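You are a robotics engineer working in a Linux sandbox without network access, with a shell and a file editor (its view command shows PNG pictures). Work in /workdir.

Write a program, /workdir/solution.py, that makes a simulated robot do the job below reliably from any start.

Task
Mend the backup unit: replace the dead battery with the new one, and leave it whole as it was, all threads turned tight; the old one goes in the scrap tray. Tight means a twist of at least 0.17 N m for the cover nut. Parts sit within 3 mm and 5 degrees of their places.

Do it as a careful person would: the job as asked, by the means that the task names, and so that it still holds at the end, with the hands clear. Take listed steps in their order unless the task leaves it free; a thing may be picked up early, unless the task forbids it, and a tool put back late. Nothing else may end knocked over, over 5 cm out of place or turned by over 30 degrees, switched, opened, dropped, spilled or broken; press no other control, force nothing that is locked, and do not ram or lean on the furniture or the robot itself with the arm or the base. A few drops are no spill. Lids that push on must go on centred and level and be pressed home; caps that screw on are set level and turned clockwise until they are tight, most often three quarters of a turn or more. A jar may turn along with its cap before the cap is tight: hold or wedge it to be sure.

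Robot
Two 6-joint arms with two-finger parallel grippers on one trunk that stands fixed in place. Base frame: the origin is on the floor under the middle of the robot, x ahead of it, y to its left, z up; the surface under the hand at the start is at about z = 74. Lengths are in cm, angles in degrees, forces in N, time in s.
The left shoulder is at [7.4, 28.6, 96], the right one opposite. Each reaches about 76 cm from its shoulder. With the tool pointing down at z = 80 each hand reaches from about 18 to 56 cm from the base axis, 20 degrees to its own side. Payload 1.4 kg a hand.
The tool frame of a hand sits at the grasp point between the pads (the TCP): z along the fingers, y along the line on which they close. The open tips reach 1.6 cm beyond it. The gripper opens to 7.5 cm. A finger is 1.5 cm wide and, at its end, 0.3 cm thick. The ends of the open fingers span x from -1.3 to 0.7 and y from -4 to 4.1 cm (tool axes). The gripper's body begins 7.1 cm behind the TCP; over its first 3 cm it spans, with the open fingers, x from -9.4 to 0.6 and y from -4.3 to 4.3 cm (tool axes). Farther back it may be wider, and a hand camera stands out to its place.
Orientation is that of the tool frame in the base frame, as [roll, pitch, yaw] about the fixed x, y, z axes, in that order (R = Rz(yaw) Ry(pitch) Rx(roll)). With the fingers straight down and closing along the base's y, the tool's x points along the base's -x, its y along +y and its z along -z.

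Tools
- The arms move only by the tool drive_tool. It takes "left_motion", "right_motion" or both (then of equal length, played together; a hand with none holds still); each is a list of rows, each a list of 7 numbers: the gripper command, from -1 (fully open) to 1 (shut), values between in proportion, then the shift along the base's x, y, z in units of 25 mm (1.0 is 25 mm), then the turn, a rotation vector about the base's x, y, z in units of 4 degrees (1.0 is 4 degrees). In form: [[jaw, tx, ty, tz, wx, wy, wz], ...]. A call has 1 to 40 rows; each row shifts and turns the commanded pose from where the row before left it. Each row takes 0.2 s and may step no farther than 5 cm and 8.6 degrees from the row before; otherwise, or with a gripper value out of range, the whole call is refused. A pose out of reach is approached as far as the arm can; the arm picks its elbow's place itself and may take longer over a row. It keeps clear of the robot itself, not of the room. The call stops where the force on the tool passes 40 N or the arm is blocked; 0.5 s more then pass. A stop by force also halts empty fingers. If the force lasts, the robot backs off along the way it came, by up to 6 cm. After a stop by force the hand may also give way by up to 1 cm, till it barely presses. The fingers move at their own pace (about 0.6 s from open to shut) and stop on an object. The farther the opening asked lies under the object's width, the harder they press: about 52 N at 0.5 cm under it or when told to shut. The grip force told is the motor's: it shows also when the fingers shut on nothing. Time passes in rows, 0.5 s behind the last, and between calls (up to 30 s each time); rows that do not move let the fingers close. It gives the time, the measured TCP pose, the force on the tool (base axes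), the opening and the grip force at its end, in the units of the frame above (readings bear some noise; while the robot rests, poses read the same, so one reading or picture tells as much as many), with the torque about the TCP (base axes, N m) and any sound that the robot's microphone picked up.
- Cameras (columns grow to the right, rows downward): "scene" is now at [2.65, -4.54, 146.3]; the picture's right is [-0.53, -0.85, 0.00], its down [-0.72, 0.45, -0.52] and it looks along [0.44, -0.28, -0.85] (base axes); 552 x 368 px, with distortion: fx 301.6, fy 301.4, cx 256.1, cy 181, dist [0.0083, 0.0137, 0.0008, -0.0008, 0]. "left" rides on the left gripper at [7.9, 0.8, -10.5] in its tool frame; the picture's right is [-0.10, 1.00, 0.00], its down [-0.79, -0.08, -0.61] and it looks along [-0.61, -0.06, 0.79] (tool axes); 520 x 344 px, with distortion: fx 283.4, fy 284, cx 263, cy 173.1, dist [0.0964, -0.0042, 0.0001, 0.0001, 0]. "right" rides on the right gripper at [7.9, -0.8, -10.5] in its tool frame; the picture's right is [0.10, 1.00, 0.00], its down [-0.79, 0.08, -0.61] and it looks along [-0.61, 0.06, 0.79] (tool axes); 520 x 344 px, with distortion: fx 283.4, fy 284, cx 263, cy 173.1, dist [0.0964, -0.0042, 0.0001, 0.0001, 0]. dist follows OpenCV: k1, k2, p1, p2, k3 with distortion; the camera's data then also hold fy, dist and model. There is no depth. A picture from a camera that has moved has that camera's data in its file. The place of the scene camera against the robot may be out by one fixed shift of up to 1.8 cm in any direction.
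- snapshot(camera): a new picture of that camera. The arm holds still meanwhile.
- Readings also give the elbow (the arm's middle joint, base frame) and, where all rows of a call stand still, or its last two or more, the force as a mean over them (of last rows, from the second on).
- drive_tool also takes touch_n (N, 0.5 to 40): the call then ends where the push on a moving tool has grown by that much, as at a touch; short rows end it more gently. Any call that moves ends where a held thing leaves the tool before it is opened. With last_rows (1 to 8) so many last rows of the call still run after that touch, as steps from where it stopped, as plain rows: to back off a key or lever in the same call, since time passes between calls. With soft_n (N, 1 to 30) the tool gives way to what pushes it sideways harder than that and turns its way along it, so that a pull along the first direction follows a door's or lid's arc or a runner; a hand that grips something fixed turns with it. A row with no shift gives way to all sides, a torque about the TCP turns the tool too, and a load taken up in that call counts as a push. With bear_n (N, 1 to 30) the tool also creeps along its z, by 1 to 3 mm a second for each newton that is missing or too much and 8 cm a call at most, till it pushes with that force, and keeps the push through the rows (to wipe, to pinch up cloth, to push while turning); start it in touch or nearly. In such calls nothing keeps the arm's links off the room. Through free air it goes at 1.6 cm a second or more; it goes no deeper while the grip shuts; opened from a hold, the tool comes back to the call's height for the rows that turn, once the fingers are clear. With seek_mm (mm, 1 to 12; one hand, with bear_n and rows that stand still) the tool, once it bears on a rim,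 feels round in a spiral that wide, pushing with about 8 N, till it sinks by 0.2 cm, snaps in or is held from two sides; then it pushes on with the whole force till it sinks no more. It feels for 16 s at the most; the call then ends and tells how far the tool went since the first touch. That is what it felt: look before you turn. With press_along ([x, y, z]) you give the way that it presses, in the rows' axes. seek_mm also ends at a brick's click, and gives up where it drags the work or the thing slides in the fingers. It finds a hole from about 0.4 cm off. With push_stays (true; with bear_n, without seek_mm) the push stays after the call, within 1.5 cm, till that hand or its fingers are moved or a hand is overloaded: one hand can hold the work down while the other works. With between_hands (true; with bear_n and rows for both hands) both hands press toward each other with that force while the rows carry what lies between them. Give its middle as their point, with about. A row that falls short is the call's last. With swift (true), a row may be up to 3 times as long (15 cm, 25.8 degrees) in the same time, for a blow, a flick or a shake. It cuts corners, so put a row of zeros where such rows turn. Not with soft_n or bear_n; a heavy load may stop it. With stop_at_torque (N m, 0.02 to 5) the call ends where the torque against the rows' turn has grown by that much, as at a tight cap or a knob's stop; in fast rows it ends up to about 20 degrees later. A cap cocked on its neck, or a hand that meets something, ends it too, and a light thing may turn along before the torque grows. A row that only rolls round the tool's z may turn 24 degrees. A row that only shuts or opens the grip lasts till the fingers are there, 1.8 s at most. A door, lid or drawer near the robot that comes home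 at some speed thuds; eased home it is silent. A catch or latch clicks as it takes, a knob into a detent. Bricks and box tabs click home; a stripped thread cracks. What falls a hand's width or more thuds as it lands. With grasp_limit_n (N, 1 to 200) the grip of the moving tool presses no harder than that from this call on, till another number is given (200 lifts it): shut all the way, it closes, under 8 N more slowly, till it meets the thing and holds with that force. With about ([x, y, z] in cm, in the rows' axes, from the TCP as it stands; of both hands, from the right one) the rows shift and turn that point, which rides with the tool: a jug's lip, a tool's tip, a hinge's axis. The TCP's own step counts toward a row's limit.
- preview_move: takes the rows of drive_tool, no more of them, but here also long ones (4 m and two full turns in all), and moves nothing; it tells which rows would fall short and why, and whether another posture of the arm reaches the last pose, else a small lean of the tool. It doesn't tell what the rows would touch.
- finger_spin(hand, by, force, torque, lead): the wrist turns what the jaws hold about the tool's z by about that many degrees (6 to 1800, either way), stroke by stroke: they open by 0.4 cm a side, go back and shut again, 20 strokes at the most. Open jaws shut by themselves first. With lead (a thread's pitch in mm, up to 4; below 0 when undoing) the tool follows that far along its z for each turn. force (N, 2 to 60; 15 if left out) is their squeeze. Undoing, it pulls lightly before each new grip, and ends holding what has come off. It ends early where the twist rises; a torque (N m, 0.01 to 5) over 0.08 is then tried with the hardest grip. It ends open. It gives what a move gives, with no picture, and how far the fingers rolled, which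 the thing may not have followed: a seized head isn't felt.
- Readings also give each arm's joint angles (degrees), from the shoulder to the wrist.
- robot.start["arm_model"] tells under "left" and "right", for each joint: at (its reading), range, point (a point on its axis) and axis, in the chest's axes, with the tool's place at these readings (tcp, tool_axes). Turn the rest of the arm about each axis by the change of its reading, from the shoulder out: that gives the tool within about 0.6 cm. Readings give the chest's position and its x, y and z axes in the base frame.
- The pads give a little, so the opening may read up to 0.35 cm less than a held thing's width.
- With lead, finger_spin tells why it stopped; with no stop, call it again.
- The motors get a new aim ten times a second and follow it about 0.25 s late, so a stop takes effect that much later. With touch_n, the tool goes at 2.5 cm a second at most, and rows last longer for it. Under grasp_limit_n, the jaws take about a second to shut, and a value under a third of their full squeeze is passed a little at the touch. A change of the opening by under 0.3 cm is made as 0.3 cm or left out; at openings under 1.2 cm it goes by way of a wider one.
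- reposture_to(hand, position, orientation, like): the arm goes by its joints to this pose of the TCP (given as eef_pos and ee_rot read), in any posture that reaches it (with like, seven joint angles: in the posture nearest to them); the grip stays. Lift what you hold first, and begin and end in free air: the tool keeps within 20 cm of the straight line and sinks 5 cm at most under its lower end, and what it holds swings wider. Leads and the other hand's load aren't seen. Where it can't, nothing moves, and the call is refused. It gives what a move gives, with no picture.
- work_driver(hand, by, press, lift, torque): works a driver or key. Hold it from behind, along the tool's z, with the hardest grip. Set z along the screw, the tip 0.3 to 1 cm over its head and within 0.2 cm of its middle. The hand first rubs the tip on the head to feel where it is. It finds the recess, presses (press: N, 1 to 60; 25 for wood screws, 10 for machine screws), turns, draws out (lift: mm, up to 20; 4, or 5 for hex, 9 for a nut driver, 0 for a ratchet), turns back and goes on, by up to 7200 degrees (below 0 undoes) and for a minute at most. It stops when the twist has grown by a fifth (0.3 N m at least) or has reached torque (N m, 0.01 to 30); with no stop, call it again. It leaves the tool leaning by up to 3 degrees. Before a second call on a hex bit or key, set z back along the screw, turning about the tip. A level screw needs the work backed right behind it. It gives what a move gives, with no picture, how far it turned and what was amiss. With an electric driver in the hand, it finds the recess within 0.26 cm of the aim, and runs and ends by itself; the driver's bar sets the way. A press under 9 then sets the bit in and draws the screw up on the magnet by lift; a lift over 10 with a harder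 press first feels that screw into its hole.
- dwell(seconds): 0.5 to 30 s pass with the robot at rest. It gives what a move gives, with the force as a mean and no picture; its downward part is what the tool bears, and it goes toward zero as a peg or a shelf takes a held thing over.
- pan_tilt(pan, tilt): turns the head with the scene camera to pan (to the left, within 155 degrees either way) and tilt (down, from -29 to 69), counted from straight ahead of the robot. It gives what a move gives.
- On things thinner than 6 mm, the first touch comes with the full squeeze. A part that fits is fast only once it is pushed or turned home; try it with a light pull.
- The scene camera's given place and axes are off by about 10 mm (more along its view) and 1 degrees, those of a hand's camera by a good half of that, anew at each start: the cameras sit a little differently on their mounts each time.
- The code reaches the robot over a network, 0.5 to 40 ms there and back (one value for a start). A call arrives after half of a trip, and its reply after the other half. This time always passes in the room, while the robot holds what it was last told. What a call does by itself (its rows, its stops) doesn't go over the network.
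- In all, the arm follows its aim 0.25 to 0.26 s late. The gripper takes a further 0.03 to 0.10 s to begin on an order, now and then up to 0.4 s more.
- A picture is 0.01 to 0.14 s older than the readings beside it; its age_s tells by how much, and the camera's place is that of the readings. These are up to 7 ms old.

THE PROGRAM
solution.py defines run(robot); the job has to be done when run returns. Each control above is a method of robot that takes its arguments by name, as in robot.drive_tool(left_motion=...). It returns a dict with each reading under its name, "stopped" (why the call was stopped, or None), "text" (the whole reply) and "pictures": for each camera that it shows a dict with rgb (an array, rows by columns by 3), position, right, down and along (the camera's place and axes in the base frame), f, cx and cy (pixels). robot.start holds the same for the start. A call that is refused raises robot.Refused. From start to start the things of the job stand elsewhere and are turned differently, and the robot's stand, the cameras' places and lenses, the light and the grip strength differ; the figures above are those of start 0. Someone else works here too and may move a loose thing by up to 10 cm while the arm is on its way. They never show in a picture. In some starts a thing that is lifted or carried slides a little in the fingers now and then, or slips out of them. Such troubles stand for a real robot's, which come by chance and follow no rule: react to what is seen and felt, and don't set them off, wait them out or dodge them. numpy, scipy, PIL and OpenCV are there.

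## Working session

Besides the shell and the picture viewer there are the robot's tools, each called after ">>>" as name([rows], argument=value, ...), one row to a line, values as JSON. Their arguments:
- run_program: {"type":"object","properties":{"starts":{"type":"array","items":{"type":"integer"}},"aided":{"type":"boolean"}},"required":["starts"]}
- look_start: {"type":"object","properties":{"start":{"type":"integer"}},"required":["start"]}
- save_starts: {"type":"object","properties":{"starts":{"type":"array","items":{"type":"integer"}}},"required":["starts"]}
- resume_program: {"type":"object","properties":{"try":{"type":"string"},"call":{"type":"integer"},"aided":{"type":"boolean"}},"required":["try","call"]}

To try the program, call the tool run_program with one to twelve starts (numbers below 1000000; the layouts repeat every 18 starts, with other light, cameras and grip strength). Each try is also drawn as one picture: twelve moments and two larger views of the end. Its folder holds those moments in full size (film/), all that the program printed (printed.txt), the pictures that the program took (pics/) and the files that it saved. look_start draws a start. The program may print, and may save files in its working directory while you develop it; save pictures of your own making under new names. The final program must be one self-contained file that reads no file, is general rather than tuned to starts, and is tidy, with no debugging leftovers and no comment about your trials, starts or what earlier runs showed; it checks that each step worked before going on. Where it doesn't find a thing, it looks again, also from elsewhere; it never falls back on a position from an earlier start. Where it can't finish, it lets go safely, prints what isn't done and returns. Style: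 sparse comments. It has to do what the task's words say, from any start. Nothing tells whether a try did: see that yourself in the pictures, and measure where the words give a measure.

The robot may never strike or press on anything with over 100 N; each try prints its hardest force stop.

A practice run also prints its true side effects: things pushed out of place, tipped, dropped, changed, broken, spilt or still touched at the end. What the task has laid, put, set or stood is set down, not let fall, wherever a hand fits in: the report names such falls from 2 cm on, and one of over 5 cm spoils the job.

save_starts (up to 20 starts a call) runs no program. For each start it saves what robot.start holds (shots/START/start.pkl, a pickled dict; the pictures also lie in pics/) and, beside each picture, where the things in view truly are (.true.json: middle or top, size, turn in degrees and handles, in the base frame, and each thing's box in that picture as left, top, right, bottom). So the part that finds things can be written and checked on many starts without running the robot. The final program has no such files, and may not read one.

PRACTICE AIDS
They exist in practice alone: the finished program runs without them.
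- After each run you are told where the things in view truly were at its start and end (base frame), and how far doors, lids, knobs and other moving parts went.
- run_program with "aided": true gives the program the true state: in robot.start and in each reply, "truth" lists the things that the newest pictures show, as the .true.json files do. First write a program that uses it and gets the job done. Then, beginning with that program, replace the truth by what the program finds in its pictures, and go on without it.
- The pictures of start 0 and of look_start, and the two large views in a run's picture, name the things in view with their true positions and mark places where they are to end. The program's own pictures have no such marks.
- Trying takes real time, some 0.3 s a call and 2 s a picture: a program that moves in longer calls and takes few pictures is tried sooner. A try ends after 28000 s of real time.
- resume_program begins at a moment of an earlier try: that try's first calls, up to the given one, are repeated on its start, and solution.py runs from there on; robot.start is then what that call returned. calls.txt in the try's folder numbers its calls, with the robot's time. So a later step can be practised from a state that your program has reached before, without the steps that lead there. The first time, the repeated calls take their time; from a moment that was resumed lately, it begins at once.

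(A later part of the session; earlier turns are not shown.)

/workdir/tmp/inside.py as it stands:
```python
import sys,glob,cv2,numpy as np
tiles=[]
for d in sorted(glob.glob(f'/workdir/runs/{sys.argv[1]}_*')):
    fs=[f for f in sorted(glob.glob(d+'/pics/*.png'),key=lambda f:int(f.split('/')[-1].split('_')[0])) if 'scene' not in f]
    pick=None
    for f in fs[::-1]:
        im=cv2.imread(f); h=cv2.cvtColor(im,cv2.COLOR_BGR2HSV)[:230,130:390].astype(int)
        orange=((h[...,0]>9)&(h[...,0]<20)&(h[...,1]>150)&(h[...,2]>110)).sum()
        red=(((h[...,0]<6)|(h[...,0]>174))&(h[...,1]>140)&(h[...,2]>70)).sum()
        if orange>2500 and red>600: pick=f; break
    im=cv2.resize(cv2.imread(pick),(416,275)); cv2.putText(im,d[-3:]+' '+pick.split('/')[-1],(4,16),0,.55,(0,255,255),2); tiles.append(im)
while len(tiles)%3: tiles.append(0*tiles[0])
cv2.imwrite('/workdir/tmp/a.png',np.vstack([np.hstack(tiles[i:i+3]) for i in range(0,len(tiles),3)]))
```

View /workdir/tmp/a.png

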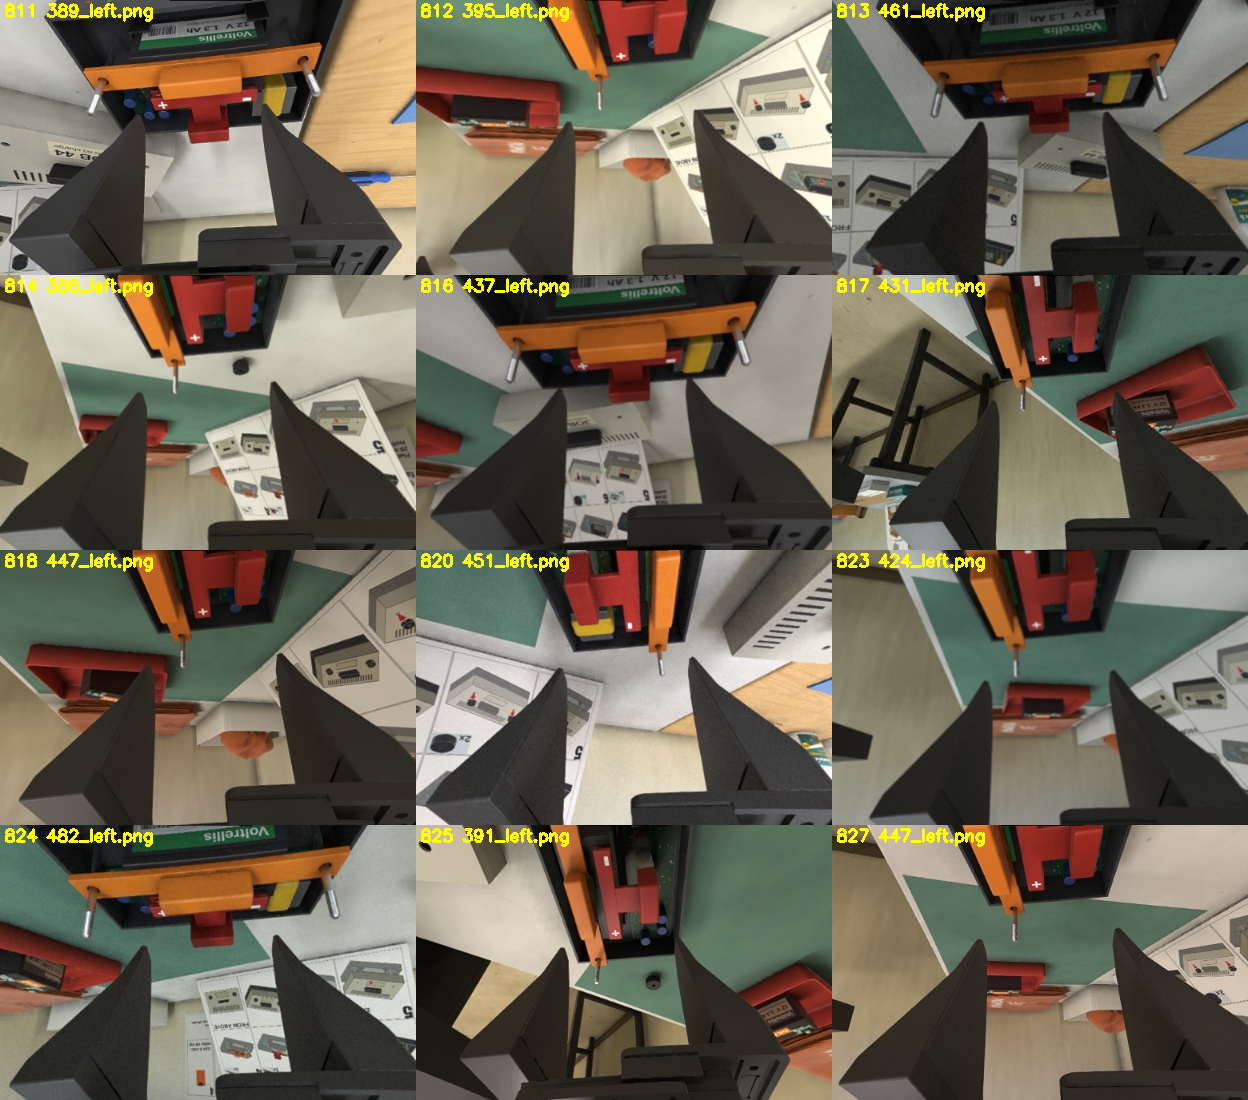

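View /workdir/runs/099_start824/film.png

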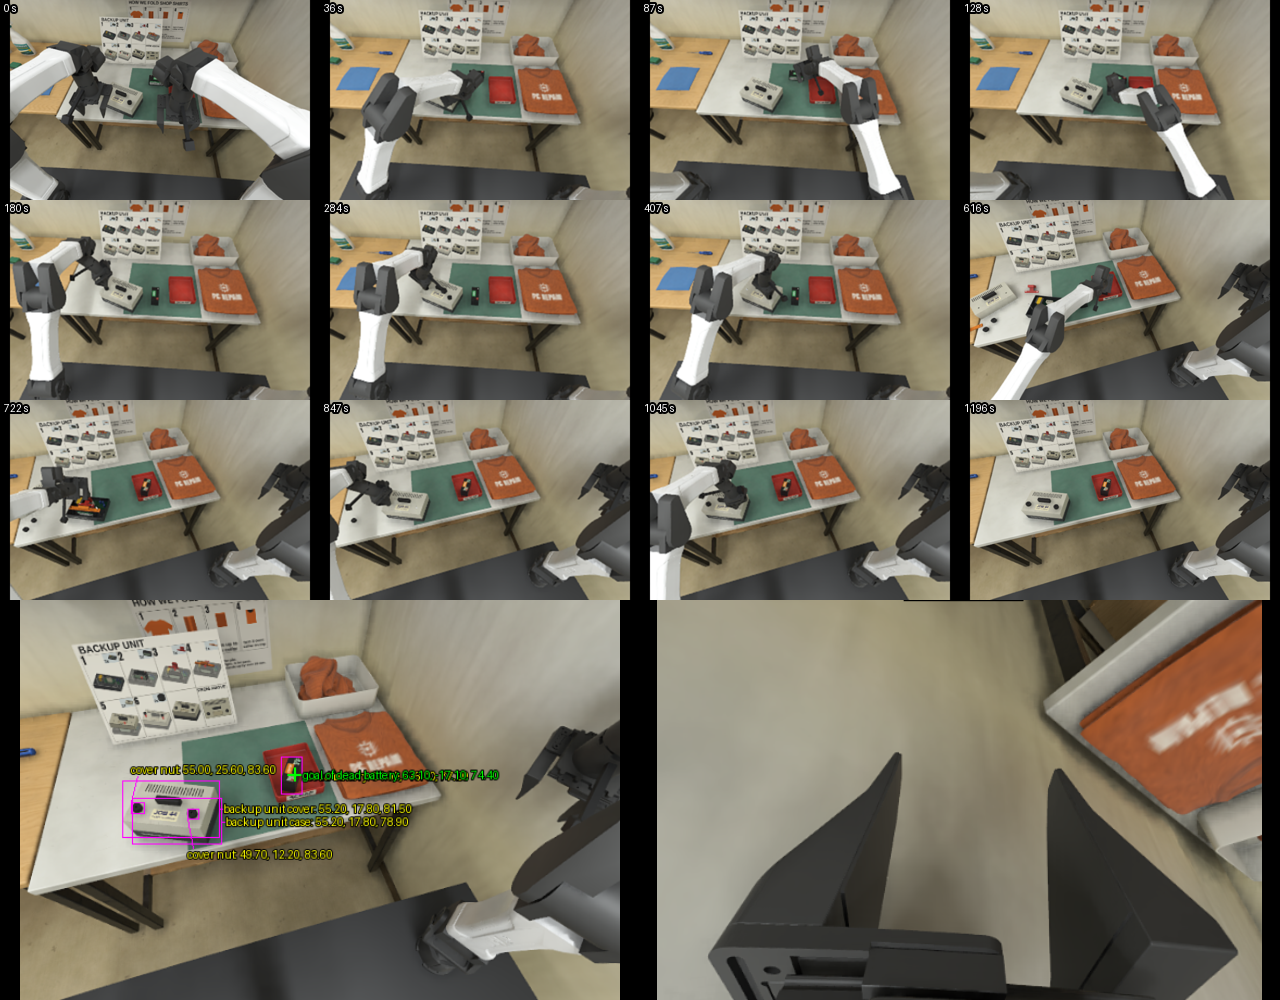

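>>> run_program(starts=[828,833,837,839,840,844])

```text
start 828: the program ran to its end; ended at 1210 s after 698 calls; force stops 0; side effects: none; picture: runs/100_start828/film.png
truly, at the start (base frame, cm): backup unit case middle [49.4, -6.7, 78.9], turned -157.0 degrees; new battery middle [31.5, -49.3, 76.8], turned 148.0 degrees; backup unit cover middle [49.4, -6.7, 81.5], turned -157.0 degrees; cover nut middle [54.8, -1.0, 83.6], turned -157.0 degrees; cover nut middle [41.6, -6.6, 83.6], turned -157.0 degrees; scrap tray middle [14.4, -50.8, 75.7], turned -140.0 degrees; backup unit leaflet middle [47.0, -58.8, 87.3], turned -135.0 degrees
truly, at the end (base frame, cm): backup unit case middle [49.4, -6.6, 78.9], turned -157.0 degrees; new battery middle [48.5, -4.7, 77.6], turned -157.0 degrees; clamp bar middle [48.1, -3.8, 81.2], turned -157.0 degrees; backup unit cover middle [49.3, -6.7, 81.5], turned -157.0 degrees; contact bridge middle [49.8, -7.6, 80.2], turned -157.0 degrees; cover nut middle [54.8, -1.0, 83.6], turned -135.0 degrees; cover nut middle [41.5, -6.6, 83.6], turned -56.0 degrees; scrap tray middle [14.4, -50.8, 75.7], turned -140.0 degrees; backup unit leaflet middle [47.0, -58.8, 87.3], turned -135.0 degrees; folded orange t-shirt middle [-5.0, -69.6, 76.9], turned -134.0 degrees; folded orange t-shirt middle [-4.2, -71.3, 74.9], turned -136.0 degrees
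The battery is replaced and the unit is closed.

start 833: the program ran to its end; ended at 1062 s after 562 calls; force stops 0; side effects: none; picture: runs/100_start833/film.png
truly, at the start (base frame, cm): backup unit case middle [49.9, 29.5, 78.9], turned -61.0 degrees; new battery middle [70.7, -4.6, 76.8], turned -3.0 degrees; backup unit cover middle [49.9, 29.6, 81.5], turned -61.0 degrees; cover nut middle [43.7, 34.3, 83.6], turned -61.0 degrees; cover nut middle [50.7, 21.8, 83.6], turned -61.0 degrees; scrap tray top [53.2, -22.2, 74.4], turned -122.0 degrees; scrap tray middle [53.2, -22.2, 75.7], turned -122.0 degrees
truly, at the end (base frame, cm): backup unit case middle [49.9, 29.6, 78.9], turned -61.0 degrees; backup unit cover middle [49.7, 29.6, 81.5], turned -61.0 degrees; cover nut middle [43.7, 34.4, 83.6], turned -11.0 degrees; cover nut middle [50.6, 21.8, 83.6], turned -25.0 degrees; dead battery middle [52.4, -22.4, 77.2], turned -33.0 degrees
The battery is replaced and the unit is closed.

start 837: the program ran to its end; ended at 1092 s after 578 calls; force stops 0; side effects: none; picture: runs/100_start837/film.png
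truly, at the start (base frame, cm): backup unit case middle [47.5, 28.3, 78.9], turned -134.0 degrees; new battery middle [66.1, -9.1, 76.8], turned -129.0 degrees; backup unit cover middle [47.5, 28.3, 81.5], turned -134.0 degrees; cover nut middle [50.4, 35.6, 83.6], turned -134.0 degrees; cover nut middle [40.3, 25.3, 83.6], turned -134.0 degrees; scrap tray top [60.4, -26.3, 74.4], turned -84.0 degrees
truly, at the end (base frame, cm): backup unit case middle [47.5, 28.3, 78.9], turned -134.0 degrees; backup unit cover middle [47.4, 28.3, 81.5], turned -134.0 degrees; cover nut middle [50.3, 35.6, 83.6], turned -110.0 degrees; cover nut middle [40.2, 25.3, 83.6], turned -67.0 degrees; dead battery middle [59.8, -26.4, 77.2], turned 6.0 degrees
The battery is replaced and the unit is closed.

start 839: the program ran to its end; ended at 1039 s after 554 calls; force stops 0; side effects: none; picture: runs/100_start839/film.png
truly, at the start (base frame, cm): backup unit case middle [42.2, 29.3, 78.9], turned -112.0 degrees; new battery middle [54.7, -5.0, 76.8], turned 151.0 degrees; backup unit cover middle [42.2, 29.3, 81.5], turned -112.0 degrees; cover nut middle [42.0, 37.1, 83.6], turned -112.0 degrees; cover nut middle [36.6, 23.8, 83.6], turned -112.0 degrees; scrap tray top [47.3, -23.1, 74.4], turned -67.0 degrees; scrap tray middle [47.3, -23.1, 75.7], turned -67.0 degrees; folded orange t-shirt middle [45.7, -52.7, 76.9], turned -89.0 degrees; folded orange t-shirt middle [47.5, -53.4, 74.9], turned -91.0 degrees; orange t-shirt middle [77.7, -48.4, 78.8], its own corners (two of the hem, then the upper outer ends) [[68.3, -49.2, 74.8], [78.7, -46.4, 74.6], [69.7, -61.3, 75.6], [70.8, -42.4, 74.5]], the middle of its top edge [88.8, -51.6,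 74.8], 12% lying open; screen cloth middle [48.2, 65.2, 74.3], its own corners [[38.7, 54.5, 74.3], [58.4, 55.6, 74.3], [57.3, 75.4, 74.3], [37.6, 74.3, 74.3]], 100% lying open
truly, at the end (base frame, cm): backup unit case middle [42.1, 29.3, 78.9], turned -112.0 degrees; backup unit cover middle [42.0, 29.3, 81.5], turned -112.0 degrees; cover nut middle [42.0, 37.2, 83.6], turned -72.0 degrees; cover nut middle [36.5, 23.8, 83.6], turned 7.0 degrees; dead battery middle [46.3, -23.3, 77.2], turned -157.0 degrees; folded orange t-shirt middle [45.7, -52.7, 76.9], turned -89.0 degrees; folded orange t-shirt middle [47.5, -53.4, 74.9], turned -91.0 degrees
The battery is replaced and the unit is closed.

start 840: the program ran to its end; ended at 1123 s after 613 calls; force stops 0; side effects: none; picture: runs/100_start840/film.png
truly, at the start (base frame, cm): backup unit case middle [48.0, 23.2, 78.9], turned -36.0 degrees; new battery middle [59.6, -4.9, 76.8], turned -94.0 degrees; backup unit cover middle [48.0, 23.2, 81.5], turned -36.0 degrees; cover nut middle [40.3, 25.0, 83.6], turned -36.0 degrees; cover nut middle [52.0, 16.5, 83.6], turned -36.0 degrees; scrap tray top [50.7, -20.4, 74.4], turned -96.0 degrees; scrap tray middle [50.7, -20.4, 75.7], turned -96.0 degrees
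truly, at the end (base frame, cm): backup unit case middle [47.9, 23.2, 78.9], turned -37.0 degrees; backup unit cover middle [47.8, 23.2, 81.5], turned -36.0 degrees; cover nut middle [40.3, 25.0, 83.6], turned -2.0 degrees; cover nut middle [51.8, 16.4, 83.6], turned -74.0 degrees; dead battery middle [50.3, -20.5, 77.2], turned -6.0 degrees; folded orange t-shirt middle [50.7, -47.7, 76.9], turned -89.0 degrees; folded orange t-shirt middle [52.5, -48.4, 74.9], turned -91.0 degrees
The battery is replaced and the unit is closed.

start 844: the program ran to its end; ended at 1031 s after 534 calls; force stops 0; side effects: none; picture: runs/100_start844/film.png
truly, at the start (base frame, cm): backup unit case middle [48.7, 30.8, 78.9], turned -122.0 degrees; new battery middle [63.7, -7.1, 76.8], turned -77.0 degrees; backup unit cover middle [48.7, 30.8, 81.5], turned -122.0 degrees; cover nut middle [49.9, 38.5, 83.6], turned -122.0 degrees; cover nut middle [42.2, 26.4, 83.6], turned -122.0 degrees; scrap tray top [47.1, -17.4, 74.4], turned -99.0 degrees; scrap tray middle [47.1, -17.4, 75.7], turned -99.0 degrees
truly, at the end (base frame, cm): backup unit case middle [48.6, 30.8, 78.9], turned -123.0 degrees; backup unit cover middle [48.5, 30.8, 81.5], turned -123.0 degrees; cover nut middle [49.9, 38.6, 83.6], turned -61.0 degrees; cover nut middle [42.1, 26.4, 83.6], turned -49.0 degrees; dead battery middle [47.0, -17.5, 77.2], turned 151.0 degrees
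The battery is replaced and the unit is closed.
```

```bash
cd /workdir && cmp solution.py tmp/final_099.py && echo same && python tmp/inside.py 100
```

```text
same
```

View /workdir/runs/100_start828/film.png

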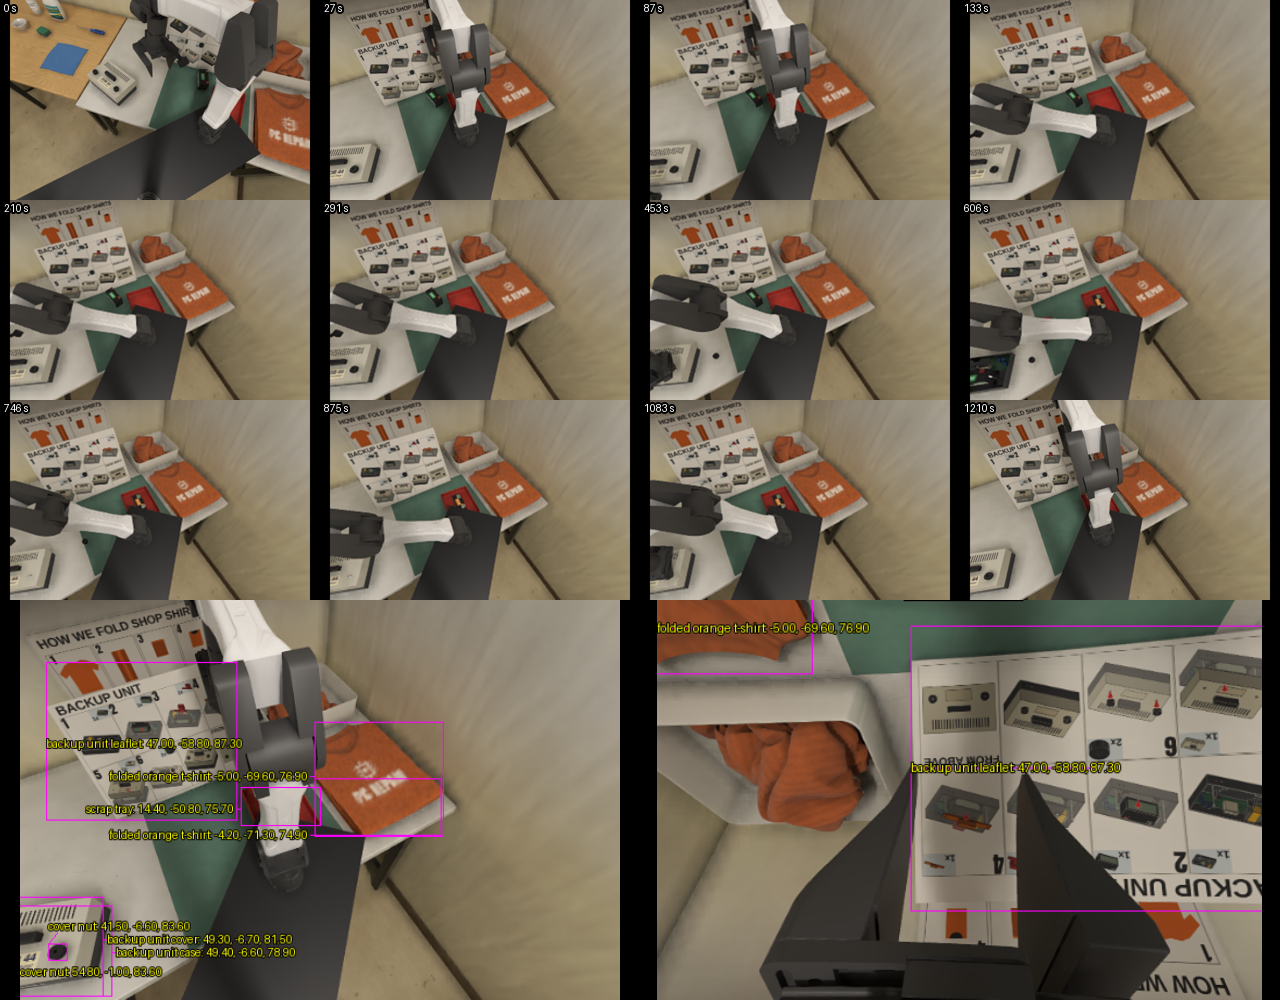

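View /workdir/tmp/a.png

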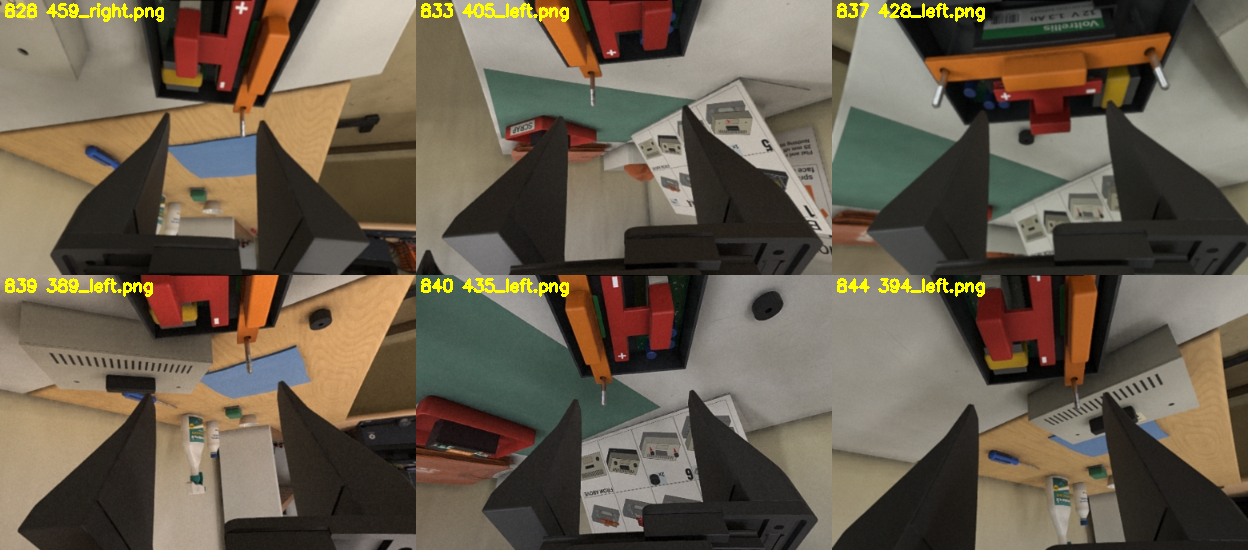

